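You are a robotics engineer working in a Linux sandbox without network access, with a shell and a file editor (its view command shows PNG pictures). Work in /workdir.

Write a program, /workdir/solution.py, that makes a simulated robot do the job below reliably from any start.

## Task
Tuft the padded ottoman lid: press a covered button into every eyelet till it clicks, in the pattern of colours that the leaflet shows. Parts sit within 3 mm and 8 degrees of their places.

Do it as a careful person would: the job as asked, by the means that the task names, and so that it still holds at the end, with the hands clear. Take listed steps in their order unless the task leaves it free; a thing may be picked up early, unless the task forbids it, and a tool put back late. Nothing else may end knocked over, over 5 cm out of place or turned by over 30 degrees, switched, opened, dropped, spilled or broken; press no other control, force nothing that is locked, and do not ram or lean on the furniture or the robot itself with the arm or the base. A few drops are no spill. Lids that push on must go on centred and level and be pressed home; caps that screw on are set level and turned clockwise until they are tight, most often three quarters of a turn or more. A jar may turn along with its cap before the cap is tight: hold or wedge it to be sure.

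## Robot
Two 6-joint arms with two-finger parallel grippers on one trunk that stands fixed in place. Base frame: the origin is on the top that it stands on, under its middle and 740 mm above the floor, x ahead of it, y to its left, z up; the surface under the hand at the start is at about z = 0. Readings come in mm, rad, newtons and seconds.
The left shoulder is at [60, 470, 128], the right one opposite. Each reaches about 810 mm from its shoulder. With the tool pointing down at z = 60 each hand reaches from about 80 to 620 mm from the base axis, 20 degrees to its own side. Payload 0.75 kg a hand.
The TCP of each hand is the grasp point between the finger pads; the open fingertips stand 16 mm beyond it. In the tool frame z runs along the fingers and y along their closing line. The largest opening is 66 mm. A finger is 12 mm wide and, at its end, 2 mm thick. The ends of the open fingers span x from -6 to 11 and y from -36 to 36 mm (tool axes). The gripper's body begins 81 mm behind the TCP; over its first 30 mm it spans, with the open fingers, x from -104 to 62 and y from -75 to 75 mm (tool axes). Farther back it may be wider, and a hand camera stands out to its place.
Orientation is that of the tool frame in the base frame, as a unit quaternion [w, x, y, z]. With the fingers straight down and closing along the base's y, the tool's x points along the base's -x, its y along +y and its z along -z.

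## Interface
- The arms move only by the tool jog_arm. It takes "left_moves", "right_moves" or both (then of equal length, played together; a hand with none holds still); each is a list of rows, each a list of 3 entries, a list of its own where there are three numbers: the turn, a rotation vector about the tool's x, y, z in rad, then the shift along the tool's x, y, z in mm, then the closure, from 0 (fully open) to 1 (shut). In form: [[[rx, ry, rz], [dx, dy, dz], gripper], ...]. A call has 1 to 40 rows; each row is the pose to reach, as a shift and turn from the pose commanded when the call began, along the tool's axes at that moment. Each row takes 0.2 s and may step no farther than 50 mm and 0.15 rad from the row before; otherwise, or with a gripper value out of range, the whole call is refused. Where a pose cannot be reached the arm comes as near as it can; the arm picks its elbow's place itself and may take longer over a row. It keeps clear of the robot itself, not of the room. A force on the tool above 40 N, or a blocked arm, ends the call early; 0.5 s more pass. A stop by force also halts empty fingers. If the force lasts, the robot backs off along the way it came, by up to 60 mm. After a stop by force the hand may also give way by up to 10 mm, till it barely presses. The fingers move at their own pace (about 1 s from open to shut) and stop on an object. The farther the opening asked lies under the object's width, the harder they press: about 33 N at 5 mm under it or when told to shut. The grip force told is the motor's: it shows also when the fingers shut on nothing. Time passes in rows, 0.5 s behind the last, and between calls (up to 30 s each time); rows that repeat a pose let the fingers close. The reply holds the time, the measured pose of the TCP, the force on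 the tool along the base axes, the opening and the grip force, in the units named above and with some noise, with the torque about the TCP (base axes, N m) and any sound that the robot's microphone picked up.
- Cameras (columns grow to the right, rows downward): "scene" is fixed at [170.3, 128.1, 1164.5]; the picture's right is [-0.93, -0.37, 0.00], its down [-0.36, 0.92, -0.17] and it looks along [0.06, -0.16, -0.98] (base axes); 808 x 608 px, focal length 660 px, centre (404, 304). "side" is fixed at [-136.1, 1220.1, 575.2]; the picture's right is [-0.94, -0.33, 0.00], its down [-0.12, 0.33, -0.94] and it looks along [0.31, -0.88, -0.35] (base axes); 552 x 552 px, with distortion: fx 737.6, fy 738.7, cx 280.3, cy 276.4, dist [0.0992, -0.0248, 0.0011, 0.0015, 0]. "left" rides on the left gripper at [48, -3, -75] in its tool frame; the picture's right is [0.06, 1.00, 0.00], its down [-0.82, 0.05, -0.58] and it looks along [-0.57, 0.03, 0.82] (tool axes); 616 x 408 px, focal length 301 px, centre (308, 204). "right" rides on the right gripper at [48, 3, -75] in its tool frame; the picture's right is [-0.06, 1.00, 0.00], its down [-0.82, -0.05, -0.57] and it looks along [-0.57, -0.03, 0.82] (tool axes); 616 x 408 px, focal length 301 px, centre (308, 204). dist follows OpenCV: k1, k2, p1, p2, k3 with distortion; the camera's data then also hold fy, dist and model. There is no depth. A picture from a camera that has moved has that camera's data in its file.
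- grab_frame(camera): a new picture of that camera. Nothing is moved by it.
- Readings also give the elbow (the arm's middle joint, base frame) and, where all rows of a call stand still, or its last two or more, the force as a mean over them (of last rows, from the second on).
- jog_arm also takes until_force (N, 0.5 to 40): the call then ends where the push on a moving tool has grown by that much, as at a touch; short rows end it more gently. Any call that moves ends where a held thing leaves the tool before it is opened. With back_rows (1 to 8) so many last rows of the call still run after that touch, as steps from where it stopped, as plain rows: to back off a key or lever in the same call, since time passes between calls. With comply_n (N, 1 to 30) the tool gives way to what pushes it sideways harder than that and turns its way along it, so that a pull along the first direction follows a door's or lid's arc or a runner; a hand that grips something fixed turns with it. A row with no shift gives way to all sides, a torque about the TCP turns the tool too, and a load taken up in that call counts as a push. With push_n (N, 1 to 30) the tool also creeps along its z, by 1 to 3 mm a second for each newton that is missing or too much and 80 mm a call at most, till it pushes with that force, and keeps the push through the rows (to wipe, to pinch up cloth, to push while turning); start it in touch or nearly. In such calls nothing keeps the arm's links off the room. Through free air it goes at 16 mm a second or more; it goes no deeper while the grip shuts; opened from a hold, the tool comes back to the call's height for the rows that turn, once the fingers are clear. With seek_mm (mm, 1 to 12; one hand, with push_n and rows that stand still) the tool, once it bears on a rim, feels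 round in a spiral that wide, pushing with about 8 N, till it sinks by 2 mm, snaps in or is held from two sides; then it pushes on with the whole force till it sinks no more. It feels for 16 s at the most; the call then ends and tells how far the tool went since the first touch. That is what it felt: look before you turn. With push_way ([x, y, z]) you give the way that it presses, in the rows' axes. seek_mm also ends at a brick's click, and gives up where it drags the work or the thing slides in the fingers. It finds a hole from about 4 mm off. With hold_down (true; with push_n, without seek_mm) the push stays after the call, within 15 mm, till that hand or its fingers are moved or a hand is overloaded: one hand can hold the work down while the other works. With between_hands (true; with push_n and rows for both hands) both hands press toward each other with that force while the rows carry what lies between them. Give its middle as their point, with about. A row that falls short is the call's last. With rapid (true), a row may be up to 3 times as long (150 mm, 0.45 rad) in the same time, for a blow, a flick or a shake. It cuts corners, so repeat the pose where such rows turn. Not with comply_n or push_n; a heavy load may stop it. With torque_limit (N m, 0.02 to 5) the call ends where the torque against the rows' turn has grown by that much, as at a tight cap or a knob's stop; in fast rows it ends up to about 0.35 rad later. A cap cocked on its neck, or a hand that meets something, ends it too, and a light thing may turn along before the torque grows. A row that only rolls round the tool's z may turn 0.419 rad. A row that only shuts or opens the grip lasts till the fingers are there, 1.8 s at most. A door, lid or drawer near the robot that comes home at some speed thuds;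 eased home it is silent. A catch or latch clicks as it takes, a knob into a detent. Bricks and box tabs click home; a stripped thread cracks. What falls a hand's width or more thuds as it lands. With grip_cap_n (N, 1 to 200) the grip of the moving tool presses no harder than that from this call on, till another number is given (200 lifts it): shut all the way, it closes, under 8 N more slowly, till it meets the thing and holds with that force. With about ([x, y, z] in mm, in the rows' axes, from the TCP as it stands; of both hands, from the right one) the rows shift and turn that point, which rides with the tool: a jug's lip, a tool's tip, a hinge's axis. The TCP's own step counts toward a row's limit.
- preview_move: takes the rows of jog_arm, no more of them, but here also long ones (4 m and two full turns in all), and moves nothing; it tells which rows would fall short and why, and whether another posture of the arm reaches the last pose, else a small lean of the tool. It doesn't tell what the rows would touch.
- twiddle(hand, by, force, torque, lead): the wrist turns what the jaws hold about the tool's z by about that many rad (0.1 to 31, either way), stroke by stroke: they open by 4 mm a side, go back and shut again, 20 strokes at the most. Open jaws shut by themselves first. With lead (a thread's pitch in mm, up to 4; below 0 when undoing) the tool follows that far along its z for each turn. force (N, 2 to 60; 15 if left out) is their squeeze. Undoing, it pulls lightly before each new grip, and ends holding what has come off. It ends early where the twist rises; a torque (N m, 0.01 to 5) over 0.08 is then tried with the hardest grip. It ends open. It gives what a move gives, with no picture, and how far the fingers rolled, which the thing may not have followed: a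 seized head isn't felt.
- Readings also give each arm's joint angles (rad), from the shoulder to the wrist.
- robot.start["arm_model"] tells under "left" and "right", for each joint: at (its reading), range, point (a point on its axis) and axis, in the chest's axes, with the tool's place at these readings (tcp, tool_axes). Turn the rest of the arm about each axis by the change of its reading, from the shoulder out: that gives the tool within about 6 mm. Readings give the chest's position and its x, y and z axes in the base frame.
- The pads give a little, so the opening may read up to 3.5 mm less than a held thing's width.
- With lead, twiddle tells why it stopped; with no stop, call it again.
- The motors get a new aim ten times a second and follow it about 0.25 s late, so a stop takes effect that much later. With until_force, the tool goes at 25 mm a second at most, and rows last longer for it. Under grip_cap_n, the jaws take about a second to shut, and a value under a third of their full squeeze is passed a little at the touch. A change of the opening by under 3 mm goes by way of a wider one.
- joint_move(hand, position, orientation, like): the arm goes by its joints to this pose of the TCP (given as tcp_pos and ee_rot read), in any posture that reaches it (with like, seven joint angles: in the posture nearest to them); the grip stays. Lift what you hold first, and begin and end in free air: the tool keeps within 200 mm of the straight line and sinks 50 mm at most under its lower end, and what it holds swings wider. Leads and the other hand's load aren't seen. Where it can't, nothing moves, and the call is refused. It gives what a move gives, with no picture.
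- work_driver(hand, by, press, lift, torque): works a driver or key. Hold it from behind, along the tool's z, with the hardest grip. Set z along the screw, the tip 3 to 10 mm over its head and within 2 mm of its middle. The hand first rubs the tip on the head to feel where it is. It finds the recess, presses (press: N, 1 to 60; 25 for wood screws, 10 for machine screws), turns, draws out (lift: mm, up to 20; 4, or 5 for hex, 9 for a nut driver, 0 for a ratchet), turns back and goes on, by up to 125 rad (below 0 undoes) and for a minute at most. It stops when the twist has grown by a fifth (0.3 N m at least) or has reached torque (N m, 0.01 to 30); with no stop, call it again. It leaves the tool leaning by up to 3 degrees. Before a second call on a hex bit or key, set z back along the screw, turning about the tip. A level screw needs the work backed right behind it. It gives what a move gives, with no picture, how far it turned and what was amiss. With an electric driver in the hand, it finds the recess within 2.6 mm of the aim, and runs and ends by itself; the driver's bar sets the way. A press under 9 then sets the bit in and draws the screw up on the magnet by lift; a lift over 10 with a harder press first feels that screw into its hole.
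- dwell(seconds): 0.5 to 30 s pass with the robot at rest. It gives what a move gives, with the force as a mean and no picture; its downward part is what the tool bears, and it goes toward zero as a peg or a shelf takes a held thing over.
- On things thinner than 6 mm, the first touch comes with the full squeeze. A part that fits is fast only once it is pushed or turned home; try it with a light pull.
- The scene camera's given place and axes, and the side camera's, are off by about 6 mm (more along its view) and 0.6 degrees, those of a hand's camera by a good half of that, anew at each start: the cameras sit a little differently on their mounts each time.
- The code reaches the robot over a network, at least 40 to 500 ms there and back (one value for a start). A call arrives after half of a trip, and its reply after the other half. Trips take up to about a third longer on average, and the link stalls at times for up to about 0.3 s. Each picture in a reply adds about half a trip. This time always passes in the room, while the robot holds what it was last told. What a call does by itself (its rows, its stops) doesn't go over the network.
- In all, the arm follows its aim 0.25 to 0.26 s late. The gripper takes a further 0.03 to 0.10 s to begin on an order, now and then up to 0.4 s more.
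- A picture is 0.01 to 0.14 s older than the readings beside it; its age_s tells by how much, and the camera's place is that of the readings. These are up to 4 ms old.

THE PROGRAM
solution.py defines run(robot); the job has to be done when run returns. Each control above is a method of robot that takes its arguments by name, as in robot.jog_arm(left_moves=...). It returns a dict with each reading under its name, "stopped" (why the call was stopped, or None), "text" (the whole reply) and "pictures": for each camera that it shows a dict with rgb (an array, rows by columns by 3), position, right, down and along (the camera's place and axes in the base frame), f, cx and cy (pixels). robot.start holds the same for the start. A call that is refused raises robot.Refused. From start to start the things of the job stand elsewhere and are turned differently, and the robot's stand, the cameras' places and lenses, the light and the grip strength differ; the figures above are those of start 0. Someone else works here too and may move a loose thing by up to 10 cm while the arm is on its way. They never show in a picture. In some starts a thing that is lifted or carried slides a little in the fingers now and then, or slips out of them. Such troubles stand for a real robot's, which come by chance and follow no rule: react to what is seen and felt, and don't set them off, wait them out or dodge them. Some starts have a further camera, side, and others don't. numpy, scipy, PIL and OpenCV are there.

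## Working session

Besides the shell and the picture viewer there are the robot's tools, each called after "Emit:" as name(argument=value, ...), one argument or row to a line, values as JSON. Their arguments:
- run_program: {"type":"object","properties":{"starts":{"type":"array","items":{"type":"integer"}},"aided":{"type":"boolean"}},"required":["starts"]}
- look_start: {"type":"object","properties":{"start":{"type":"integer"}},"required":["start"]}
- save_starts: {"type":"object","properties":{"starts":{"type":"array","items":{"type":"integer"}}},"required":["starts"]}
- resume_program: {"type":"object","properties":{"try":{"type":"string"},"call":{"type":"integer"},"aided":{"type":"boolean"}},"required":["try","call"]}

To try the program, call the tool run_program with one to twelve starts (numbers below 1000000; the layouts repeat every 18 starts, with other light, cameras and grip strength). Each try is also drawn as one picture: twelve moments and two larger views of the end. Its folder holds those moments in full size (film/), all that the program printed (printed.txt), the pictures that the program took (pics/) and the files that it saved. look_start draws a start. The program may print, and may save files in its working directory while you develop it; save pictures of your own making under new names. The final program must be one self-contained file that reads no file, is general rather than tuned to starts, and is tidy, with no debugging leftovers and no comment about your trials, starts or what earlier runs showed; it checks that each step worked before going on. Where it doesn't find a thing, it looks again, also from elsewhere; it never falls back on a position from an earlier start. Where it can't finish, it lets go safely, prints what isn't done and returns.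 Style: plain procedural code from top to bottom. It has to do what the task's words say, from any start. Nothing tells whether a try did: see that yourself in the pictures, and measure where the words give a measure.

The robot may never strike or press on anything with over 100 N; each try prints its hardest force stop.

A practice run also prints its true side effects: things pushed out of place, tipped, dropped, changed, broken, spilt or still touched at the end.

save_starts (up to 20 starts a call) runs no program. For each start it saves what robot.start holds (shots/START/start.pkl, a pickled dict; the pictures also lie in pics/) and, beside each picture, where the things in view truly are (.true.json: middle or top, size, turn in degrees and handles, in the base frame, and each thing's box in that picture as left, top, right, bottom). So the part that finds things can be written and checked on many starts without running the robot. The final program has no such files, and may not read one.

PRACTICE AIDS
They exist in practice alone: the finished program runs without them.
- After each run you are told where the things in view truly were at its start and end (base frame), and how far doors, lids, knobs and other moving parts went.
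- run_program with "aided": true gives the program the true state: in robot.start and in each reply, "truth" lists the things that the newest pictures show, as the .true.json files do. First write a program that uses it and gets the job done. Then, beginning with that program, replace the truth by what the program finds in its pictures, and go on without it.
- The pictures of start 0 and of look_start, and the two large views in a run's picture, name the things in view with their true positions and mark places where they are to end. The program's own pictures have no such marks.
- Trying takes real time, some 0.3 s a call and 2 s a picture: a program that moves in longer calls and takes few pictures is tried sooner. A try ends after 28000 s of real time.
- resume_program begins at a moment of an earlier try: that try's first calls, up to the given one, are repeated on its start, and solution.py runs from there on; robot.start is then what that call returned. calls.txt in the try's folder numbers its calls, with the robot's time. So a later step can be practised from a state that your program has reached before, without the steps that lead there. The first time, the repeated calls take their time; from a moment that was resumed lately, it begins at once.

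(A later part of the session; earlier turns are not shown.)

```bash
cd /workdir; ls; ls dev tmp runs | head -120; wc -l dev/*.py; cat dev/p1_base.py
```

```text
dev
pics
runs
shots
solution.py
start0
tmp
dev:
c0.py
c1.py
calib.py
e1.py
explib.py
harness.py
p1_base.py
p2_scene.py
p3_calib.py
pnp.py
tools.py
view.py

runs:
002_start0
003_start0
004_start1
005_start0
006_start0
007_start0
007_start1
007_start2
007_start3
007_start4
007_start5
007_start6
007_start7
007_start8
008_start10
008_start11
008_start12
008_start13
008_start14
008_start15
008_start16
008_start17
008_start9
009_start0

tmp:
an1.py
an2.py
an3.py
an4.py
an5.py
an6.py
m0.png
m1.png
m2.png
t1.py
t2.py
t3.py
t4.py
t5.py
t6.py
t7.py
   11 dev/c0.py
   38 dev/c1.py
   47 dev/calib.py
   29 dev/e1.py
  138 dev/explib.py
   39 dev/harness.py
  442 dev/p1_base.py
  256 dev/p2_scene.py
  116 dev/p3_calib.py
   57 dev/pnp.py
   25 dev/tools.py
   22 dev/view.py
 1220 total
"""Tufts the ottoman lid: a covered button goes into every eyelet, as the leaflet shows.

Lengths are in mm and angles in rad. A button's pose is the middle of its head's rim and
its axis, which points from the head to the tip of the stem.
"""
import itertools
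from types import SimpleNamespace

import cv2
import numpy as np
from scipy.ndimage import map_coordinates
from scipy.optimize import least_squares, linear_sum_assignment, minimize
from scipy.spatial.transform import Rotation

DEG = np.pi / 180
UP = np.array([0.0, 0.0, 1.0])

# The robot.
SHOULDER = np.array([60.0, 470.0, 128.0])
UPPER_ARM, FOREARM, WRIST_TO_TCP, ARM_KINK = 305.9, 300.0, 199.75, 0.1958
JOINT_MIN = np.array([-2.9, -1.7, 0.55, -2.0, 0.35, -2.95])
JOINT_MAX = np.array([2.9, 1.18, 2.98, 2.0, 2.14, 2.95])
FULL_GAP = 66.0
FINGERTIP = np.array([0.0, 0.0, 16.0])
CAMERA_PLACE = {"left": [48.0, -3.0, -75.0], "right": [48.0, 3.0, -75.0]}
CAMERA_TURN = {"left": [-28.08, -26.45, 83.6], "right": [-26.85, -28.5, 90.22]}
# Upright cylinders (x, y, radius, top) round the trunk and the feet of the arms.
ROBOT_POSTS = [(0, 0, 52, 55), (-5, 0, 28, 2000)] + [
    (60, y, radius, top) for y in (-470, 470) for radius, top in ((105, 15), (64, 80), (58, 195))]

# The parts.
LID_SIZE = (234.0, 424.0, 50.0)
EYELET_Z, EYELET_RADIUS = 42.5, 9.0
EYELETS = np.array([(x, y, EYELET_Z) for x in (-60, 0, 60)
                    for y in ((-120, -40, 40, 120) if x else (-160, -80, 0, 80, 160))])
BLOCK_SIZE = (215.0, 100.0, 22.0)
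LEAFLET_WIDTH, LEAFLET_DEPTH, LEAFLET_HEIGHT, LEAFLET_LEAN = 420.0, 193.0, 265.0, 28 * DEG
HEAD_RADIUS, STEM_RADIUS, UNDERSIDE, STEM_TIP = 13.0, 3.0, 5.7, 21.7


# ---------------------------------------------------------------- geometry

def length(v):
    return np.linalg.norm(v, axis=-1)


def unit(v):
    return v / np.maximum(length(v), 1e-9)[..., None]


def angle(a, b):
    return np.arccos(np.clip(np.sum(unit(a) * unit(b), -1), -1, 1))


def turn(vector):
    return Rotation.from_rotvec(vector).as_matrix()


def rot_y(a):
    c, s, o = np.cos(a), np.sin(a), np.zeros(np.shape(a))
    return np.stack([c, o, s, o, o + 1, o, -s, o, c], -1).reshape(o.shape + (3, 3))


def rot_z(a):
    c, s, o = np.cos(a), np.sin(a), np.zeros(np.shape(a))
    return np.stack([c, -s, o, s, c, o, o, o, o + 1], -1).reshape(o.shape + (3, 3))


def grid(*values):
    """Every combination of the values, as one flat array for each."""
    return [g.ravel() for g in np.meshgrid(*values, indexing="ij")]


def tool_axes(heading, lean):
    """The tool pointing down, then leaning so that the fingers point toward the heading."""
    return rot_z(heading) @ rot_y(np.pi - lean)


def placed(points, pose):
    """Points of a thing that stands on the table at pose (x, y, yaw)."""
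    return points @ rot_z(pose[2]).T + [pose[0], pose[1], 0.0]


def seen_from(points, pose):
    return (points - np.array([pose[0], pose[1], 0.0])) @ rot_z(pose[2])


# ---------------------------------------------------------------- the arms' kinematics

def new_arm(name):
    sign = -1.0 if name == "left" else 1.0
    return SimpleNamespace(
        name=name, sign=sign, shoulder=SHOULDER * [1, -sign, 1], q=None, aim=None,
        gap=FULL_GAP, asked_gap=FULL_GAP, force=np.zeros(3), held=None, errors=np.zeros(18),
        eye=np.array(CAMERA_PLACE[name]), eye_axes=turn(np.array(CAMERA_TURN[name]) * DEG))


def forward(arm, q):
    """TCP, tool axes and elbow as the motors would tell them at joint angles q."""
    swing = rot_z(arm.sign * q[..., 0])
    elbow = arm.shoulder + UPPER_ARM * (swing @ rot_y(q[..., 1] + ARM_KINK))[..., 2]
    fore = swing @ rot_y(q[..., 1] + q[..., 2])
    axes = fore @ rot_z(arm.sign * q[..., 3]) @ rot_y(q[..., 4]) @ rot_z(arm.sign * q[..., 5])
    return elbow + FOREARM * fore[..., 2] + WRIST_TO_TCP * axes[..., 2], axes, elbow


def inverse(arm, tcp, axes):
    """Joint angles for a pose, elbow up; the arm lies straight where it is out of reach."""
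    wrist = tcp - WRIST_TO_TCP * axes[..., 2] - arm.shoulder
    swing = np.arctan2(wrist[..., 1], wrist[..., 0])
    bend = np.arccos(np.clip((length(wrist) ** 2 - UPPER_ARM ** 2 - FOREARM ** 2)
                             / (2 * UPPER_ARM * FOREARM), -1, 1))
    upper = (np.arctan2(length(wrist[..., :2]), wrist[..., 2])
             - np.arctan2(FOREARM * np.sin(bend), UPPER_ARM + FOREARM * np.cos(bend)))
    rest = np.swapaxes(rot_z(swing) @ rot_y(upper + bend), -1, -2) @ axes
    return np.stack([arm.sign * swing, upper - ARM_KINK, bend + ARM_KINK,
                     arm.sign * np.arctan2(rest[..., 1, 2], rest[..., 0, 2]),
                     np.arccos(np.clip(rest[..., 2, 2], -1, 1)),
                     arm.sign * np.arctan2(rest[..., 2, 1], -rest[..., 2, 0])], -1)


def weight_lever(q):
    """How the hand's height changes with each joint, which is the load of its weight."""
    pitch = q[..., 1] + q[..., 2]
    cp, sp, c3, s3, c4, s4 = (f(a) for a in (pitch, q[..., 3], q[..., 4])
                              for f in (np.cos, np.sin))
    elbow = -FOREARM * sp - 70 * (sp * c4 + cp * c3 * s4)
    shoulder = elbow - UPPER_ARM * np.sin(q[..., 1] + ARM_KINK)
    return np.stack([0 * cp, shoulder, elbow, 70 * sp * s3 * s4,
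                     -70 * (cp * s4 + sp * c3 * c4), 0 * cp], -1) / 400


def joint_errors(errors, q):
    """The errors of an arm are 6 joint offsets, 6 sags, its foot's shift, its camera's turn."""
    return errors[:6] + errors[6:12] * weight_lever(q)


def true_pose(arm, q, errors=None):
    """TCP, tool axes and elbow where they truly are when the motors tell q."""
    errors = arm.errors if errors is None else errors
    tcp, axes, elbow = forward(arm, q + joint_errors(errors, q))
    return tcp + errors[12:15], axes, elbow + errors[12:15]


def joints_for(arm, tcp, axes):
    """What the motors must tell for the tool truly to be at a pose."""
    q = inverse(arm, tcp - arm.errors[12:15], axes)
    return q - joint_errors(arm.errors, q - joint_errors(arm.errors, q))


def strain(q):
    """A cost that rises near the joints' limits and is infinite beyond them."""
    spare = np.minimum(q - JOINT_MIN, JOINT_MAX - q)
    cost = np.sum(np.clip(1 - spare / 0.3, 0, 1) ** 2, -1) + 0.3 * q[..., 3] ** 2
    return np.where(spare.min(-1) < 0, np.inf, cost + 0.05 * q[..., 5] ** 2)


def bearing(arm, point):
    return np.arctan2(point[1] - arm.shoulder[1], point[0] - arm.shoulder[0])


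# ---------------------------------------------------------------- keeping clear

def hand_spheres(gap):
    """The gripper as spheres (x, y, z, radius) in the tool frame, margins included."""
    spheres = []
    for z in (16, 9, 2, -6, -16, -28, -40, -55, -70):
        back = np.interp(z, (-70, -40, 6, 16), (-20, -24, -8, -6))
        front = np.interp(z, (-70, -40, 6, 16), (20, 30, 11, 6))
        thick = np.interp(z, (-70, -50, -30, -5, 16), (29, 29, 24, 12, 2))
        margin = np.interp(z, (-40, 16), (5, 0))
        outline = ((back, 0), (front, 0), (back, thick), (front, thick), (0, thick))
        spheres += [(x, side * (gap / 2 + y), z, margin) for side in (-1, 1) for x, y in outline]
    spheres += [(x * (1.6 if abs(y) < 30 else 1), y, z, 7)
                for x in (-22, 22) for y in range(-78, 79, 26) for z in (-72, -102)]
    spheres += [(53, 0, -83, 19), (-65, 0, -100, 25)]
    spheres += [(x, y, z, 7) for x, z in ((-100, -95), (-108, -138)) for y in (-22, 0, 22)]
    return np.array(spheres + [(0, 0, z, 42) for z in (-120, -160, -200)], float)


def wedge(pose, faces):
    """A convex solid from its faces (normal, a point on it), standing at the pose."""
    normals = np.array([normal for normal, _ in faces], float) @ rot_z(pose[2]).T
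    return normals, np.sum(normals * placed(np.array([p for _, p in faces], float), pose), 1)


def box(pose, size):
    sides = np.array([(1, 0, 0), (-1, 0, 0), (0, 1, 0), (0, -1, 0), (0, 0, 1)])
    return wedge(pose, [(n, n * size * [0.5, 0.5, 1]) for n in sides])


def obstacles(job, but=None):
    """The solids and upright cylinders that stand on the table, without the button `but`."""
    if job.lid is None:
        return [], ROBOT_POSTS
    half = LEAFLET_WIDTH / 2
    solids = [box(job.lid, LID_SIZE)] + [box(pose, BLOCK_SIZE) for pose in job.blocks]
    solids += [box(pose, size) for pose, size in job.clutter]
    solids.append(wedge(job.leaflet, [
        ((-np.cos(LEAFLET_LEAN), 0, np.sin(LEAFLET_LEAN)), (-4, 0, 0)),
        ((0, 1, 0), (0, half + 3, 0)), ((0, -1, 0), (0, -half - 3, 0)),
        ((1, 0, 0), (LEAFLET_DEPTH, 0, 0)), (UP, (0, 0, LEAFLET_HEIGHT + 5))]))
    posts = ROBOT_POSTS + [(*b.centre[:2], HEAD_RADIUS + 2, b.centre[2] + 10)
                           for b in job.loose if b is not but]
    posts += [(*p[:2], HEAD_RADIUS, EYELET_Z + 12) for p in placed(EYELETS, job.lid)[job.seated]]
    return solids, posts


def room_at(points, things):
    """How far points are from the nearest obstacle; the table itself is not counted."""
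    solids, posts = things
    x, y, z = np.moveaxis(points, -1, 0)
    room = np.full(x.shape, np.inf)
    for normals, offsets in solids:
        beyond = np.tensordot(normals, points, (1, -1)).T - offsets
        room = np.minimum(room, beyond.T.max(0))
    for px, py, radius, top in posts:
        room = np.minimum(room, np.maximum(np.hypot(x - px, y - py) - radius, z - top))
    return room


def arm_spheres(arm, q, gap, load=None):
    """Middles and radii of the spheres that cover hand, forearm and load."""
    spheres = hand_spheres(gap)
    if load is not None:
        spheres = np.vstack([spheres, (*load.centre, HEAD_RADIUS + 1),
                             (*(load.centre + STEM_TIP * load.axis), STEM_RADIUS)])
    tcp, axes, elbow = true_pose(arm, q)
    wrist = tcp - WRIST_TO_TCP * axes[..., 2]
    forearm = np.stack([wrist + part * (elbow - wrist) for part in (0.2, 0.4, 0.6, 0.8)], -2)
    hand = tcp[..., None, :] + spheres[:, :3] @ np.swapaxes(axes, -1, -2)
    return np.concatenate([hand, forearm], -2), np.r_[spheres[:, 3], [45] * 4]


def clearance(arm, q, things, gap, load=None):
    """For each posture, the least room that hand, forearm and load have round them."""
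    points, radii = arm_spheres(arm, q, gap, load)
    return (np.minimum(room_at(points, things), points[..., 2]) - radii).min(-1)


def pose_cost(arm, q, things, gap, least, ample, load=None):
    """Strain and tightness of postures; infinite with less room than `least`."""
    cost = strain(q)
    fit = np.isfinite(cost)
    if fit.any():
        room = clearance(arm, q[fit], things, gap, load)
        tight = np.clip((ample - room) / (ample - least), 0, 1)
        cost[fit] += np.where(room < least, np.inf, 3 * tight ** 2)
    return cost


# ---------------------------------------------------------------- moving

def read_pose(reply, arm):
    w, x, y, z = reply[arm.name + "_ee_rot"]
    return np.array(reply[arm.name + "_tcp_pos"], float), Rotation.from_quat([x, y, z, w]).as_matrix()


def take_readings(job, reply):
    for arm in job.arms:
        arm.q = inverse(arm, *read_pose(reply, arm))
        arm.gap = reply[arm.name + "_finger_gap"]
        arm.force = np.array(reply[arm.name + "_wrist_force"], float)


def rows_for(arm, path):
    """jog_arm's rows for a path of joint angles, from the pose last commanded."""
    tcp, axes, _ = forward(arm, np.array(path))
    turns = Rotation.from_matrix(arm.aim[1].T @ axes).as_rotvec()
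    shifts = (tcp - arm.aim[0]) @ arm.aim[1]
    closure = float(np.clip(1 - arm.asked_gap / FULL_GAP, 0, 1))
    return [[t.tolist(), s.tolist(), closure] for t, s in zip(turns, shifts)]


def play(job, arm, path, **guard):
    """Sends a path in as few calls as can be; gives the last reply."""
    while True:
        rows = rows_for(arm, path[:40])
        rows = list(itertools.takewhile(lambda row: length(row[0]) < 2.0, rows))
        before = arm.aim[0]
        reply = job.robot.jog_arm(**{arm.name + "_moves": rows}, **guard)
        take_readings(job, reply)
        arm.aim, path = forward(arm, path[len(rows) - 1])[:2], path[len(rows):]
        if "on the row's line" in reply["text"]:
            way = unit(arm.aim[0] - before)
            arm.aim = before + way * (way @ (read_pose(reply, arm)[0] - before)), arm.aim[1]
        elif "measured one" in reply["text"] or "out of reach" in reply["text"]:
            arm.aim = read_pose(reply, arm)
        elif path and not reply["stopped"]:
            continue
        job.aim_lost |= {arm.name} if reply["stopped"] or "out of reach" in reply["text"] else set()
        return reply


def leg(arm, start, end, pace):
    """Joint angles from after `start` up to `end`, the TCP going `pace` mm a row at most."""
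    tcp, axes, _ = forward(arm, np.linspace(start, end, 9))
    turns = Rotation.from_matrix(np.swapaxes(axes[:-1], 1, 2) @ axes[1:]).magnitude()
    rows = max(8 * length(np.diff(tcp, axis=0)).max() / pace, 8 * turns.max() / 0.115,
               np.abs(end - start).max() / 0.13, 1)
    return list(np.linspace(start, end, int(np.ceil(rows)) + 1)[1:])


def lead(q, travel):
    """How far the command must lie beyond q for the soft joints to come to rest there."""
    lever = weight_lever(q)
    friction = np.array([0.002, 0.012 * abs(lever[1]), 0.006, 0.003, 0.004, 0.003])
    return [0, 0.0145, 0.012, 0, 0.005, 0] * lever + friction * np.clip(travel / 0.004, -1, 1)


def move(job, arm, stops, pace=44.0, **guard):
    """Takes the arm through the postures `stops`; gives the reply."""
    path, last = [inverse(arm, *arm.aim)], arm.q
    for q in stops:
        path += leg(arm, path[-1], q + lead(q, q - last), pace)
        last = q
    return play(job, arm, path[1:], **guard)


def set_gap(job, arm, gap):
    arm.asked_gap = gap
    return play(job, arm, [inverse(arm, *arm.aim)])


def ways_out(arm, q):
    """The posture itself, and postures above it and drawn back toward the shoulder."""
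    tcp, axes, _ = true_pose(arm, q)
    rise, back = grid((0, 45, 100, 190), (0, 70, 160))
    inward = unit((arm.shoulder - tcp) * [1, 1, 0])
    out = joints_for(arm, tcp + np.outer(rise, UP) + np.outer(back, inward), axes[None].repeat(12, 0))
    return [q] + list(out[1:][np.isfinite(strain(out[1:]))])


def route(job, arm, goal):
    """The shortest list of postures that takes the arm to the goal clear of everything."""
    things, gap = obstacles(job), max(arm.gap, arm.asked_gap)
    ends = np.array([arm.q, goal])
    end_room = clearance(arm, ends, things, gap, arm.held)
    options = [[arm.q, a, b, goal] for a in ways_out(arm, arm.q) for b in ways_out(arm, goal)]
    options.sort(key=lambda stops: length(np.diff(true_pose(arm, np.array(stops))[0], axis=0)).sum())
    best, best_spare = None, -np.inf
    for stops in options:
        path = np.array([q for a, b in zip(stops, stops[1:]) for q in leg(arm, a, b, 22)])
        along = np.cumsum(length(np.diff(true_pose(arm, np.vstack([arm.q, path]))[0], axis=0)))
        wanted = np.minimum(end_room[0] + 0.2 * along, end_room[1] + 0.2 * (along[-1] - along))
        spare = (clearance(arm, path, things, gap, arm.held) - np.minimum(wanted - 5, 30)).min()
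        if spare > best_spare:
            best, best_spare = stops, spare
        if spare >= 0:
            break
    return [b for a, b in zip(best, best[1:]) if a is not b] if best_spare > -12 else None


def travel(job, arm, goal, gap=None):
    """Takes the arm to a posture by a clear route; tells whether it got there."""
    arm.asked_gap = arm.asked_gap if gap is None else gap
    stops = route(job, arm, goal)
    if stops is None:
        return False
    reply = move(job, arm, stops)
    return not reply["stopped"] and np.abs(arm.q - goal).max() < 0.06


def park(job, arm):
    """Takes the arm out to its own side, high up, where it hides nothing."""
    tcp = arm.shoulder + [110, -arm.sign * 225, 205]
    axes = tool_axes(bearing(arm, tcp), 0.0)
    goal = inverse(arm, tcp, axes)
    if np.abs(arm.q - goal).max() > 0.1 and not travel(job, arm, goal, FULL_GAP):
        return False
    if arm.name in job.aim_lost:
        x, y, z, w = Rotation.from_matrix(axes).as_quat().tolist()
        take_readings(job, job.robot.joint_move(hand=arm.name, position=tcp.tolist(),
                                                orientation=[w, x, y, z]))
        arm.aim = tcp, axes
        job.aim_lost.remove(arm.name)
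    return True


# ---------------------------------------------------------------- cameras

def mount(arm, errors):
    """The hand camera's place and axes in the tool frame."""
    twist = turn(errors[15:18])
    return FINGERTIP + twist @ (arm.eye - FINGERTIP), twist @ arm.eye_axes


def hand_camera(arm, view, errors=None):
    """The view with the place and axes that the camera truly had."""
    errors = arm.errors if errors is None else errors
    tcp, axes, _ = true_pose(arm, view.q, errors)
    eye, eye_axes = mount(arm, errors)
    return SimpleNamespace(**{**vars(view), "place": tcp + axes @ eye, "axes": axes @ eye_axes})


def take_picture(job, name):
    picture = job.robot.grab_frame(camera=name)["pictures"][name]
    left, _, right = np.linalg.svd(np.array([picture[k] for k in ("right", "down", "along")]).T)
    return SimpleNamespace(rgb=np.asarray(picture["rgb"], np.float32), f=picture["f"],
                           middle=np.array([picture["cx"], picture["cy"]]),
                           place=np.array(picture["position"], float), axes=left @ right)


def hand_picture(job, arm):
    view = take_picture(job, arm.name)
    view.q, view.gap = arm.q, arm.gap
    return hand_camera(arm, view)


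def project(view, points):
    local = (points - view.place) @ view.axes
    return local[..., :2] / np.maximum(local[..., 2:], 1.0) * view.f + view.middle


def rays(view, pixels):
    flat = (pixels - view.middle) / view.f
    return unit(np.concatenate([flat, np.ones_like(flat[..., :1])], -1) @ view.axes.T)


def at_height(view, pixels, z):
    ray = rays(view, pixels)
    return view.place + ray * (z - view.place[2]) / np.minimum(ray[..., 2:], -1e-3)


def viewpoints(job, arm, target, distance, above=20 * DEG):
    """Postures that show the target from a distance, that far above the picture's middle."""
    heading, lean = grid(np.arange(-165, 166, 15) * DEG, np.arange(-30, 56, 5) * DEG)
    axes = tool_axes(heading + bearing(arm, target), lean)
    eye, eye_axes = mount(arm, arm.errors)
    sight = eye_axes @ [0, -np.sin(above), np.cos(above)]
    q = joints_for(arm, target - axes @ (eye + distance * sight), axes)
    cost = pose_cost(arm, q, obstacles(job), FULL_GAP, 22, 45)
    return SimpleNamespace(q=q, cost=cost, heading=heading, lean=lean, sight=axes @ sight)


def view_from(job, arm, options, dislike):
    """Goes to the best of the viewpoints and takes a picture; None if there is none."""
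    cost = options.cost + dislike
    best = np.argmin(cost)
    if not np.isfinite(cost[best]) or not travel(job, arm, options.q[best]):
        return None
    return hand_picture(job, arm)
```

```bash
cd /workdir; cat dev/p2_scene.py
```

```text
# ---------------------------------------------------------------- the view from above

CELL = 2.0
MAP_X, MAP_Y = np.meshgrid(np.arange(720, 0, -CELL), np.arange(680, -680, -CELL), indexing="ij")
MAP_Z = 22.0


def sample(picture, pixels):
    """A one-channel picture's values at pixels (column, row)."""
    return map_coordinates(picture, [pixels[..., 1], pixels[..., 0]], order=1, mode="nearest")


def map_points(z):
    return np.stack([MAP_X, MAP_Y, np.full(MAP_X.shape, z)], -1)


def map_cells(view, points):
    """The cells (column, row) of the map in which the scene camera shows the points."""
    flat = points + (view.place - points) * (MAP_Z - points[..., 2:]) / (view.place[2] - points[..., 2:])
    return np.stack([MAP_Y[0, 0] - flat[..., 1], MAP_X[0, 0] - flat[..., 0]], -1) / CELL


def map_point(view, cell, z):
    """The point at height z that a cell of the map shows."""
    flat = np.array([MAP_X[0, 0] - cell[1] * CELL, MAP_Y[0, 0] - cell[0] * CELL, MAP_Z])
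    return flat + (view.place - flat) * (z - MAP_Z) / (view.place[2] - MAP_Z)


def top_map(view):
    """The picture as a map of the table, in log colours, and which cells it covers."""
    pixels = project(view, map_points(MAP_Z)).astype(np.float32)
    rgb = cv2.remap(view.rgb, pixels, None, cv2.INTER_LINEAR, borderMode=cv2.BORDER_REPLICATE)
    covered = np.all((pixels > 1) & (pixels < np.array(view.rgb.shape[1::-1]) - 2), -1)
    return np.log(rgb + 4), covered


def blur(picture, sigma):
    return cv2.GaussianBlur(picture.astype(np.float32), (0, 0), sigma)


def tints(logs):
    """Redness, blueness and lightness of log colours."""
    return logs[..., 0] - logs[..., 1], logs[..., 2] - logs[..., 1], logs[..., 1]


def best_pose(view, picture, points, weights, middle, reach, step):
    """The pose of a thing at which the map's values at its points, weighted, are highest."""
    step = np.array([step, step, step / length(points[:, :2]).max()])
    for _ in range(4):
        x, y = grid(*(m + np.arange(-r, r + s / 2, s) for m, r, s in zip(middle[:2], reach, step)))
        shifts = np.stack([x, y, 0 * x], -1)[:, None]
        yaws = middle[2] + np.arange(-reach[2], reach[2] + step[2] / 2, step[2])
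        scores = np.array([sample(picture, map_cells(view, points @ rot_z(yaw).T + shifts)) @ weights
                           for yaw in yaws])
        i, j = np.unravel_index(scores.argmax(), scores.shape)
        middle, reach, step = np.array([x[j], y[j], yaws[i]]), step * 1.2, step * 0.4
    return middle, scores[i, j]


def spots(logs):
    """How much each cell differs from its surroundings, as eyelets and buttons do."""
    return length(blur(logs, 4.5 / CELL) - blur(logs, 13 / CELL))


def find_lid(view, logs):
    """The lid's pose, from its lattice of spots with plain cloth between them."""
    cloth = np.array([(x, y, LID_SIZE[2]) for x in (-60, 0, 60)
                      for y in ((-160, -80, 0, 80, 160) if x else (-120, -40, 40, 120))])
    weights = np.r_[np.full(len(EYELETS), 1 / len(EYELETS)), np.full(len(cloth), -1 / len(cloth))]
    pose, score = best_pose(view, np.tanh(spots(logs) / 0.35), np.vstack([EYELETS, cloth]), weights,
                            (360, 0, 0), (180, 240, 35 * DEG), 7.0)
    return pose if score > 0.2 else None


def woodiness(logs):
    """About 0.11 on the bare table, in glare too, and near 0 on paper and cloth."""
    redness, blueness, _ = tints(logs)
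    return redness + 0.45 * np.minimum(blueness, 0.15)


def find_leaflet(view, logs, lid):
    """The middle of the leaflet's foot and its yaw, from its outline against the wood."""
    half = LEAFLET_WIDTH / 2
    outline = [(y, 0, 0, 1) for y in np.linspace(-half + 8, half - 8, 18)]
    outline += [(side * half, up, -side, 0) for side in (-1, 1) for up in np.linspace(8, 150, 9)]
    points = np.array([on_leaflet(y + dy * d, up + dup * d)
                       for y, up, dy, dup in outline for d in (5, -5)])
    paper = blur(np.clip((0.11 - woodiness(logs)) / 0.09, 0, 1), 2 / CELL)
    paper += 0.3 * blur(tints(logs)[2], 2 / CELL)
    pose, score = best_pose(view, paper, points, np.tile([1, -1], len(outline)) / len(outline),
                            (lid[0] + 230, 0, 0), (115, 240, 16 * DEG), 6.0)
    return pose if score > 0.2 else None


def on_leaflet(y, up):
    """A point of the leaflet's face, from the middle of its foot."""
    return np.array([up * np.sin(LEAFLET_LEAN), y, up * np.cos(LEAFLET_LEAN)])


def blobs(mask, least):
    """Outlines of a mask's patches that are at least so many mm thick."""
    size = int(least / CELL) | 1
    mask = cv2.morphologyEx(mask.astype(np.uint8), cv2.MORPH_OPEN, np.ones((size, size), np.uint8))
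    return cv2.findContours(mask, cv2.RETR_EXTERNAL, cv2.CHAIN_APPROX_NONE)[0]


def find_blocks(view, logs):
    """The poses of the blocks of pale wood."""
    _, blueness, light = tints(blur(logs, 0.7))
    lighter = light - np.median(light)
    pale = (lighter > 0.15) & (blueness < np.interp(lighter, (0.3, 0.6), (-0.12, -0.045)))
    blocks = []
    for outline in blobs(cv2.morphologyEx(pale.astype(np.uint8), cv2.MORPH_CLOSE, np.ones((3, 3))), 14):
        corners = np.array([map_point(view, c, BLOCK_SIZE[2] - 4)
                            for c in cv2.boxPoints(cv2.minAreaRect(outline))])
        long, short = sorted(np.diff(corners[:3], axis=0), key=length, reverse=True)
        if abs(length(long) - BLOCK_SIZE[0]) < 25 and abs(length(short) - BLOCK_SIZE[1]) < 25:
            blocks.append(np.r_[corners.mean(0)[:2], np.arctan2(long[1], long[0])])
    return blocks


def cover(view, points, grow):
    """The cells of the map that a convex thing with these corners hides."""
    mask = np.zeros(MAP_X.shape, np.uint8)
    hull = cv2.convexHull(np.round(map_cells(view, points)).astype(np.int32))
    cv2.fillConvexPoly(mask, hull, 1)
    cv2.polylines(mask, [hull], True, 1, max(1, int(2 * grow / CELL)))
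    return mask > 0


def box_corners(pose, size):
    return placed(np.array(list(itertools.product((-0.5, 0.5), (-0.5, 0.5), (0, 1)))) * size, pose)


def robot_cover(job, view):
    hidden = cover(view, np.array([(0, 0, 0), (0, 0, 60.0)]), 56)
    for arm in job.arms:
        foot, elbow = arm.shoulder * [1, 1, 0], true_pose(arm, arm.q)[2]
        hidden |= cover(view, foot[None], 102) | cover(view, np.array([foot, arm.shoulder]), 70)
        hidden |= cover(view, np.array([arm.shoulder, elbow]), 55)
        hidden |= cover(view, np.vstack([arm_spheres(arm, arm.q, arm.gap)[0], elbow]), 45)
    return hidden


def find_clutter(view, logs, unknown, lid):
    """Boxes (pose, size) round whatever else stands about; big things count as tall."""
    logs = blur(logs, 1.5)
    redness, blueness, _ = tints(logs)
    other = ((woodiness(logs) < 0.05) & (blueness < 0.09)) | (redness < -0.2) | (blueness < -0.25)
    joined = cv2.morphologyEx((other & unknown).astype(np.uint8), cv2.MORPH_CLOSE, np.ones((9, 9)))
    boxes = []
    for outline in blobs(joined, 14):
        x, y, w, h = cv2.boundingRect(outline)
        size = np.array([h * CELL, w * CELL, 25.0])
        middle = map_point(view, (x + w / 2, y + h / 2), 8.0)
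        if size.max() > 55:
            behind = np.array([0, 100.0, 0])
            middle, size = middle + np.sign(middle[1] - lid[1]) * behind / 2, size + behind + [0, 0, 245]
        boxes.append(((*middle[:2], 0.0), size))
    return boxes


def colour_marks(logs):
    """For each colour of button, a measure that is about 1 higher on it than round it."""
    redness, blueness, light = tints(logs)
    neutral = np.clip(1 - np.maximum(redness - 0.02, -0.1 - redness) / 0.08, 0, 1) \
        * np.clip(1 - np.maximum(-blueness, blueness - 0.15) / 0.08, 0, 1)
    return {"red": np.clip((redness - 0.1) / 0.45, 0, 1.2) * (blueness > -0.25),
            "blue": np.clip((blueness - 0.05) / 0.3, 0, 1.2) * (redness > -0.45),
            "white": np.maximum(neutral * (0.5 + 1.5 * (light - blur(light, 20 / CELL))), 0)}


def round_about(picture, radius, count, share):
    """For each cell, a quantile of the values on a circle round it."""
    turns = np.arange(count) * 2 * np.pi / count
    steps = np.round(np.c_[np.cos(turns), np.sin(turns)] * radius / CELL).astype(int)
    return np.sort([np.roll(picture, step, (0, 1)) for step in steps], 0)[int(share * count)]


def find_buttons(job, view, marks, open_ground):
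    """Whatever looks like a button, the likeliest first."""
    found = []
    for colour, mark in marks.items():
        mark = blur(mark, 0.8)
        around = round_about(mark, 18, 16, 0.7)
        score = blur(round_about(mark, 6, 8, 0.3) - around, 1.2) * open_ground
        peaks = (score > 0.2) & (score == cv2.dilate(score, np.ones((9, 9))))
        for row, column in np.argwhere(peaks):
            ray = [map_point(view, (column, row), z) for z in (57.0, 28.0, 22.0)]
            under = [room_at(point - 12 * UP, (obstacles(job)[0][:1 + len(job.blocks)], [])) < 0
                     for point in ray[:2]]
            found.append(SimpleNamespace(colour=colour, score=score[row, column], axis=-UP,
                                         centre=ray[(under + [True]).index(True)]))
    found.sort(key=lambda b: -b.score)
    return [b for k, b in enumerate(found)
            if all(length(b.centre - other.centre) > 17 for other in found[:k])]


def survey(job):
    """Finds lid, leaflet, blocks, buttons and clutter in a new picture from above."""
    view = take_picture(job, "scene")
    if job.scene is not None:
        view.place, view.axes = job.scene
    logs, covered = top_map(view)
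    lid = find_lid(view, logs)
    if lid is None:
        return None
    logs -= np.median(logs[cover(view, box_corners(lid, (150, 340, 45)), 0)], 0)
    leaflet = find_leaflet(view, logs, lid)
    if leaflet is None:
        return None
    if job.lid is None or length(placed(EYELETS, lid) - placed(EYELETS, job.lid)).max() > 5:
        job.lid = lid
    job.leaflet, job.blocks = leaflet, find_blocks(view, logs)

    face = np.array([on_leaflet(side * LEAFLET_WIDTH / 2, up) for side in (-1, 1) for up in (0, 330)])
    face = placed(face, leaflet)
    ground = covered & ~robot_cover(job, view) & ~cover(view, face, 0)
    unknown = ground & ~cover(view, np.vstack([face, face * [1, 1, 0]]), 25)
    for pose, size in [(lid, LID_SIZE)] + [(pose, BLOCK_SIZE) for pose in job.blocks]:
        unknown &= ~cover(view, box_corners(pose, size), 8)
    job.loose = []
    rim = cover(view, box_corners(lid, LID_SIZE - np.array([0, 0, 20])), 1) \
        & ~cover(view, box_corners(lid, (200, 390, 50))[1::2], 0)
    marks = colour_marks(logs)
    marks["white"] *= ~rim
    buttons = find_buttons(job, view, marks, ground & (np.abs(MAP_Y) < 620) & (MAP_X < 690))
    for button in buttons:
        unknown &= ~cover(view, button.centre[None], 20 * (button.score > 0.45))
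    job.clutter = find_clutter(view, logs, unknown, lid)
    tall = [box(pose, size) for pose, size in job.clutter if size[2] > 50], []
    seated = placed(EYELETS, job.lid)[job.seated]
    job.loose = [b for b in buttons if room_at(b.centre, tall) > 5
                 and np.all(length((seated - b.centre)[:, :2]) > 14)]
    return view


def true_scene_camera(job, view, seen_lid):
    """Corrects the scene camera's pose so that it shows the eyelets where the hands do."""
    spot = spots(top_map(view)[0])
    rows, columns = grid(np.arange(-4, 5), np.arange(-4, 5))
    pixels = []
    for cell in map_cells(view, placed(EYELETS, seen_lid)):
        near = cell + np.c_[columns, rows]
        weights = np.maximum(sample(spot, near) - 0.5 * sample(spot, near).max(), 0)
        pixels.append(project(view, map_point(view, weights @ near / weights.sum(), EYELET_Z)))

    def moved(x):
        return SimpleNamespace(f=view.f, middle=view.middle, place=view.place + x[:3] * [5, 5, 10],
                               axes=turn(x[3:] * 0.008) @ view.axes)

    fit = least_squares(lambda x: np.r_[(project(moved(x), placed(EYELETS, job.lid))
                                         - pixels).ravel() / 0.3, x], np.zeros(6), loss="soft_l1")
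    job.scene = moved(fit.x).place, moved(fit.x).axes
```

```bash
cd /workdir; cat dev/p3_calib.py dev/harness.py dev/c1.py dev/tools.py
```

```text
# ---------------------------------------------------------------- calibrating on the eyelets

def goldness(rgb):
    return ((rgb[..., 0] + rgb[..., 1]) / 2 - rgb[..., 2]) / (rgb.max(-1) + 15)


def find_rings(view):
    """The middles of the whole, free eyelet rings in a hand's picture."""
    gold = goldness(cv2.GaussianBlur(view.rgb, (0, 0), 0.7))
    height, width = gold.shape
    found = []
    for level in (0.3, 0.22, 0.38):
        mask = (gold > level).astype(np.uint8)
        for outline in cv2.findContours(mask, cv2.RETR_EXTERNAL, cv2.CHAIN_APPROX_NONE)[0]:
            x, y, w, h = cv2.boundingRect(outline)
            if len(outline) < 24 or min(x, y, width - x - w, height - y - h) < 1:
                continue
            middle, sizes, _ = cv2.fitEllipse(outline)
            rim = at_height(view, outline[:, 0].astype(float), EYELET_Z)
            radii = length(rim - rim.mean(0))
            if (abs(cv2.contourArea(outline) / (np.pi / 4 * sizes[0] * sizes[1]) - 1) < 0.03
                    and abs(radii.mean() / EYELET_RADIUS - 1) < 0.25
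                    and radii.std() < 0.1 * radii.mean()
                    and all(length(np.subtract(middle, other)) > 5 for other in found)):
                found.append(middle)
    return np.array(found).reshape(-1, 2)


def match_rings(view, pixels, lid, within):
    """Which eyelets the rings are, allowing a common shift: (eyelets, pixels, shift)."""
    offsets = (at_height(view, pixels, EYELET_Z)[:, None] - placed(EYELETS, lid))[..., :2]
    best, best_score = (np.zeros(0, int), pixels[:0], np.zeros(2)), -np.inf
    for shift in offsets[length(offsets) < within]:
        misses = length(offsets - shift)
        near = misses.min(1) < 0.15 * within + 4
        score = near.sum() - length(shift) / within
        if score > best_score:
            which = misses.argmin(1)[near]
            best, best_score = (which, pixels[near], offsets[near, which].mean(0)), score
    return best


def place_camera(arm, views):
    """Finds where the camera sits on the hand, from the tips of the open fingers."""
    grey = np.median([view.rgb.mean(-1) for view in views], 0)
    camera = SimpleNamespace(f=views[0].f, middle=views[0].middle,
                             place=np.array(CAMERA_PLACE[arm.name]), axes=arm.eye_axes)
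    corners = np.array([(6, side * FULL_GAP / 2, FINGERTIP[2]) for side in (-1, 1)])
    window = np.stack(np.meshgrid(*[np.arange(-28, 28, 0.25)] * 2), -1)
    seen = []
    for side, expected in zip((-1, 1), project(camera, corners)):
        patch = sample(grey, expected + window)
        dark = patch < np.mean(np.percentile(patch, (5, 70)))
        parts, stats = cv2.connectedComponentsWithStats(dark.astype(np.uint8))[1:3]
        finger = window[parts == 1 + stats[1:, cv2.CC_STAT_AREA].argmax()]
        seen.append(expected + finger[np.argmin(finger @ [side, 1.0])] - [side * 0.6, 0.6])

    def misses(place):
        return (project(SimpleNamespace(**{**vars(camera), "place": place}), corners) - seen).ravel()

    fit = least_squares(misses, camera.place)
    if length(fit.fun) < 4 and length(fit.x - camera.place) < 10:
        arm.eye = fit.x


def adjust(job, sightings, lid_guess):
    """Fits both arms' errors and the lid's pose to all ring sightings; gives the rms in px."""
    spread = np.r_[[0.035] * 6, [0.02] * 6, 1.5, 1.5, 3, [0.006] * 3]
    spread = np.r_[spread, spread, 15, 15, 0.03]
    prior = np.r_[np.zeros(36), lid_guess]

    def misses(x):
        values = prior + x * spread
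        errors = {arm.name: values[18 * k:18 * k + 18] for k, arm in enumerate(job.arms)}
        eyelets = placed(EYELETS, values[36:])
        return np.concatenate([
            (project(hand_camera(arm, view, errors[arm.name]), eyelets[which]) - pixels).ravel()
            for arm, view, which, pixels in sightings])

    def softened(x):
        return np.r_[2 * np.arcsinh(misses(x)), x]

    now = np.r_[job.arms[0].errors, job.arms[1].errors, job.lid]
    x = least_squares(lambda x: np.r_[misses(x) / 3, x], (now - prior) / spread, max_nfev=10).x
    x = least_squares(softened, x, max_nfev=25).x
    job.arms[0].errors, job.arms[1].errors, job.lid = np.split(prior + x * spread, [18, 36])
    return np.sqrt(np.mean(np.minimum(misses(x) ** 2, 25)))


# Where on the lid to look (toward the arm's own side), from how far, heading and lean.
LID_VIEWS = [((-20, 100), 175, 0, -5), ((-20, 90), 250, 55, 5), ((0, 0), 260, 25, 35),
             ((-30, 120), 240, 0, -25), ((-10, 60), 250, -60, 15), ((20, 110), 220, -105, -10),
             ((30, -40), 210, -15, 30)]


def calibrate(job):
    """Looks at the eyelets with both hands, to learn where the hands truly are."""
    sightings, lid_guess, rms = [], job.lid, np.inf
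    for arm in job.arms:
        for (x, y), distance, heading, lean in LID_VIEWS:
            target = placed(np.array([x, -arm.sign * y, EYELET_Z]), job.lid)
            options = viewpoints(job, arm, target, distance, 18 * DEG)
            view = view_from(job, arm, options,
                             np.abs(options.heading + arm.sign * heading * DEG) / (10 * DEG)
                             + np.abs(options.lean - lean * DEG) / (5 * DEG))
            if view is None:
                continue
            which, pixels, _ = match_rings(view, find_rings(view), job.lid, 35)
            if len(which) >= 2:
                sightings.append((arm, view, which, pixels))
                rms = adjust(job, sightings, lid_guess)
            print(arm.name, len(which), round(rms, 2), end='; ')
        park(job, arm)
    return rms


# ================================================================ dev harness
import pickle, time, traceback
np.set_printoptions(precision=2, suppress=True, linewidth=170)
LOG = []
def pack(rgb): return cv2.imencode('.png', np.asarray(rgb).astype(np.uint8)[..., ::-1])[1].tobytes()
def note(tag, **kw):
    LOG.append(('note', dict(tag=tag, **kw)))
class Spy:
    def __init__(self, robot):
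        self.r = robot; self.start = robot.start; self.Refused = robot.Refused; self.truth = {}; self.t = 0; self.n = 0
        self.keep('start', {}, robot.start)
    def keep(self, name, kw, r):
        d = {k: v for k, v in r.items() if k != 'pictures'}
        d['kw'] = kw; d['n'] = self.n
        d['pictures'] = {c: {**{k: v for k, v in p.items() if k != 'rgb'}, 'png': pack(p['rgb'])} for c, p in (r.get('pictures') or {}).items()}
        if 'truth' in r: self.truth = r['truth']
        self.t = r.get('time_s', self.t)
        LOG.append((name, d))
    def __getattr__(self, name):
        def f(**kw):
            r = getattr(self.r, name)(**kw); self.n += 1; self.keep(name, kw, r); return r
        return f
_move = move
def move(job, arm, stops, *a, **kw):
    q0 = arm.q; c0 = inverse(arm, *arm.aim)
    r = _move(job, arm, stops, *a, **kw)
    note('move', arm=arm.name, q0=q0, c0=c0, stops=np.array(stops), cmd=inverse(arm, *arm.aim), q=arm.q, stopped=r['stopped'], kw=kw)
    odd = [l for l in r['text'].split('\n') if not l.startswith(('left_', 'right_', 'time_s', 'chest', 'left joints', 'right joints'))]
    if odd and not kw: print('   !!', arm.name, odd)
    return r
_hand_picture = hand_picture
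def hand_picture(job, arm):
    v = _hand_picture(job, arm)
    note('view', arm=arm.name, index=len(LOG) - 1, errors=arm.errors.copy(), eye=arm.eye.copy(), lid=np.array(job.lid), **{k: x for k, x in vars(v).items() if k != 'rgb'})
    v.index = len(LOG) - 2
    return v
def dump(): pickle.dump(LOG, open('log.pkl', 'wb'))


def run(robot):
    spy = Spy(robot)
    try: collect(spy)
    except Exception: traceback.print_exc()
    dump()
def collect(robot):
    job = SimpleNamespace(robot=robot, arms=[new_arm('left'), new_arm('right')], aim_lost={'left', 'right'}, clutter=[], seated=np.zeros(13, bool), lid=None, scene=None, loose=[])
    take_readings(job, robot.start)
    for arm in job.arms: arm.aim = read_pose(robot.start, arm)
    T = robot.truth
    for arm in job.arms: park(job, arm)
    view = survey(job); seen = job.lid
    calibrate(job)
    true_scene_camera(job, view, seen)
    survey(job)
    lid = [t for t in T if 'lid' in t['name']][0]
    print('\nlid', job.lid[:2] - lid['centre'][:2], job.lid[2] / DEG, lid['yaw'], 't', robot.t)
    note('job', lid=job.lid, leaflet=job.leaflet, blocks=job.blocks, clutter=job.clutter, scene=job.scene, loose=[vars(b) for b in job.loose], errors=[a.errors for a in job.arms])
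    for arm in job.arms[::-1]:
        if arm.name == 'right':
            for dist, up in ((230, 22), (300, 20)):
                target = placed(on_leaflet(-140, 70), job.leaflet)
                o = viewpoints(job, arm, target, dist, up * DEG)
                view_from(job, arm, o, angle(o.sight, placed(np.array([np.cos(LEAFLET_LEAN), 0, -np.sin(LEAFLET_LEAN)]), [0, 0, job.leaflet[2]])) / (5 * DEG)); note('leaf', leaflet=job.leaflet)
        mine = sorted([b for b in job.loose[:13] if b.centre[1] * arm.sign <= 0], key=lambda b: bearing(arm, b.centre))
        for b in mine:
            t = min([t for t in T if t['name'] == 'covered button'], key=lambda t: length(b.centre - t['centre']))
            o = viewpoints(job, arm, b.centre, 175)
            v = view_from(job, arm, o, angle(o.sight, -UP) / (8 * DEG) + np.abs(o.heading) / (60 * DEG))
            note('button', truth=t, b=vars(b), kind=0, ok=v is not None)
            o = viewpoints(job, arm, b.centre, 150, 14 * DEG)
            v2 = view_from(job, arm, o, np.abs(o.lean - 22 * DEG) / (5 * DEG) + np.abs(o.heading) / (30 * DEG))
            note('button', truth=t, b=vars(b), kind=1, ok=v2 is not None)
            if v is None or v2 is None: print('no view', b.centre, v is None, v2 is None)
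        park(job, arm)
    print('t', robot.t)
import pickle, glob, json, sys, time, cv2, numpy as np
from types import SimpleNamespace
sys.path.insert(0, '/workdir/dev')
from view import sheet
np.set_printoptions(precision=2, suppress=True, linewidth=170)
def load(run):
    return pickle.load(open(glob.glob(f'/workdir/runs/{run}/log.pkl')[0], 'rb'))
def rgb_of(p): return cv2.imdecode(np.frombuffer(p['png'], np.uint8), 1)[..., ::-1].astype(np.float32)
def as_view(p):
    l, _, r = np.linalg.svd(np.array([p[k] for k in ("right", "down", "along")]).T)
    return SimpleNamespace(rgb=rgb_of(p) if 'png' in p else np.asarray(p['rgb'], np.float32), f=p['f'], middle=np.array([p['cx'], p['cy']]), place=np.array(p['position'], float), axes=l @ r)
def scenes(L): return [as_view(d['pictures']['scene']) for n, d in L if n == 'grab_frame' and 'scene' in d['pictures']]
def views(L):
    out = []
    for i, (n, d) in enumerate(L):
        if n == 'note' and d['tag'] == 'view':
            v = SimpleNamespace(**d); v.rgb = rgb_of(L[d['index']][1]['pictures'][d['arm']]); v.at = i; v.call = L[d['index']][1]['n']; out.append(v)
    return out
def truth0(k):
    T = {}
    for f in glob.glob(f'/workdir/shots/{k % 18}/pics/*.true.json'):
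        for t in json.load(open(f))['things']: T[(t['name'], tuple(t['centre']))] = t
    return list(T.values())
def u8(x): return np.clip(x, 0, 255).astype(np.uint8)
def src(*parts): return ''.join(open(f'/workdir/dev/{p}.py').read() for p in parts)
```

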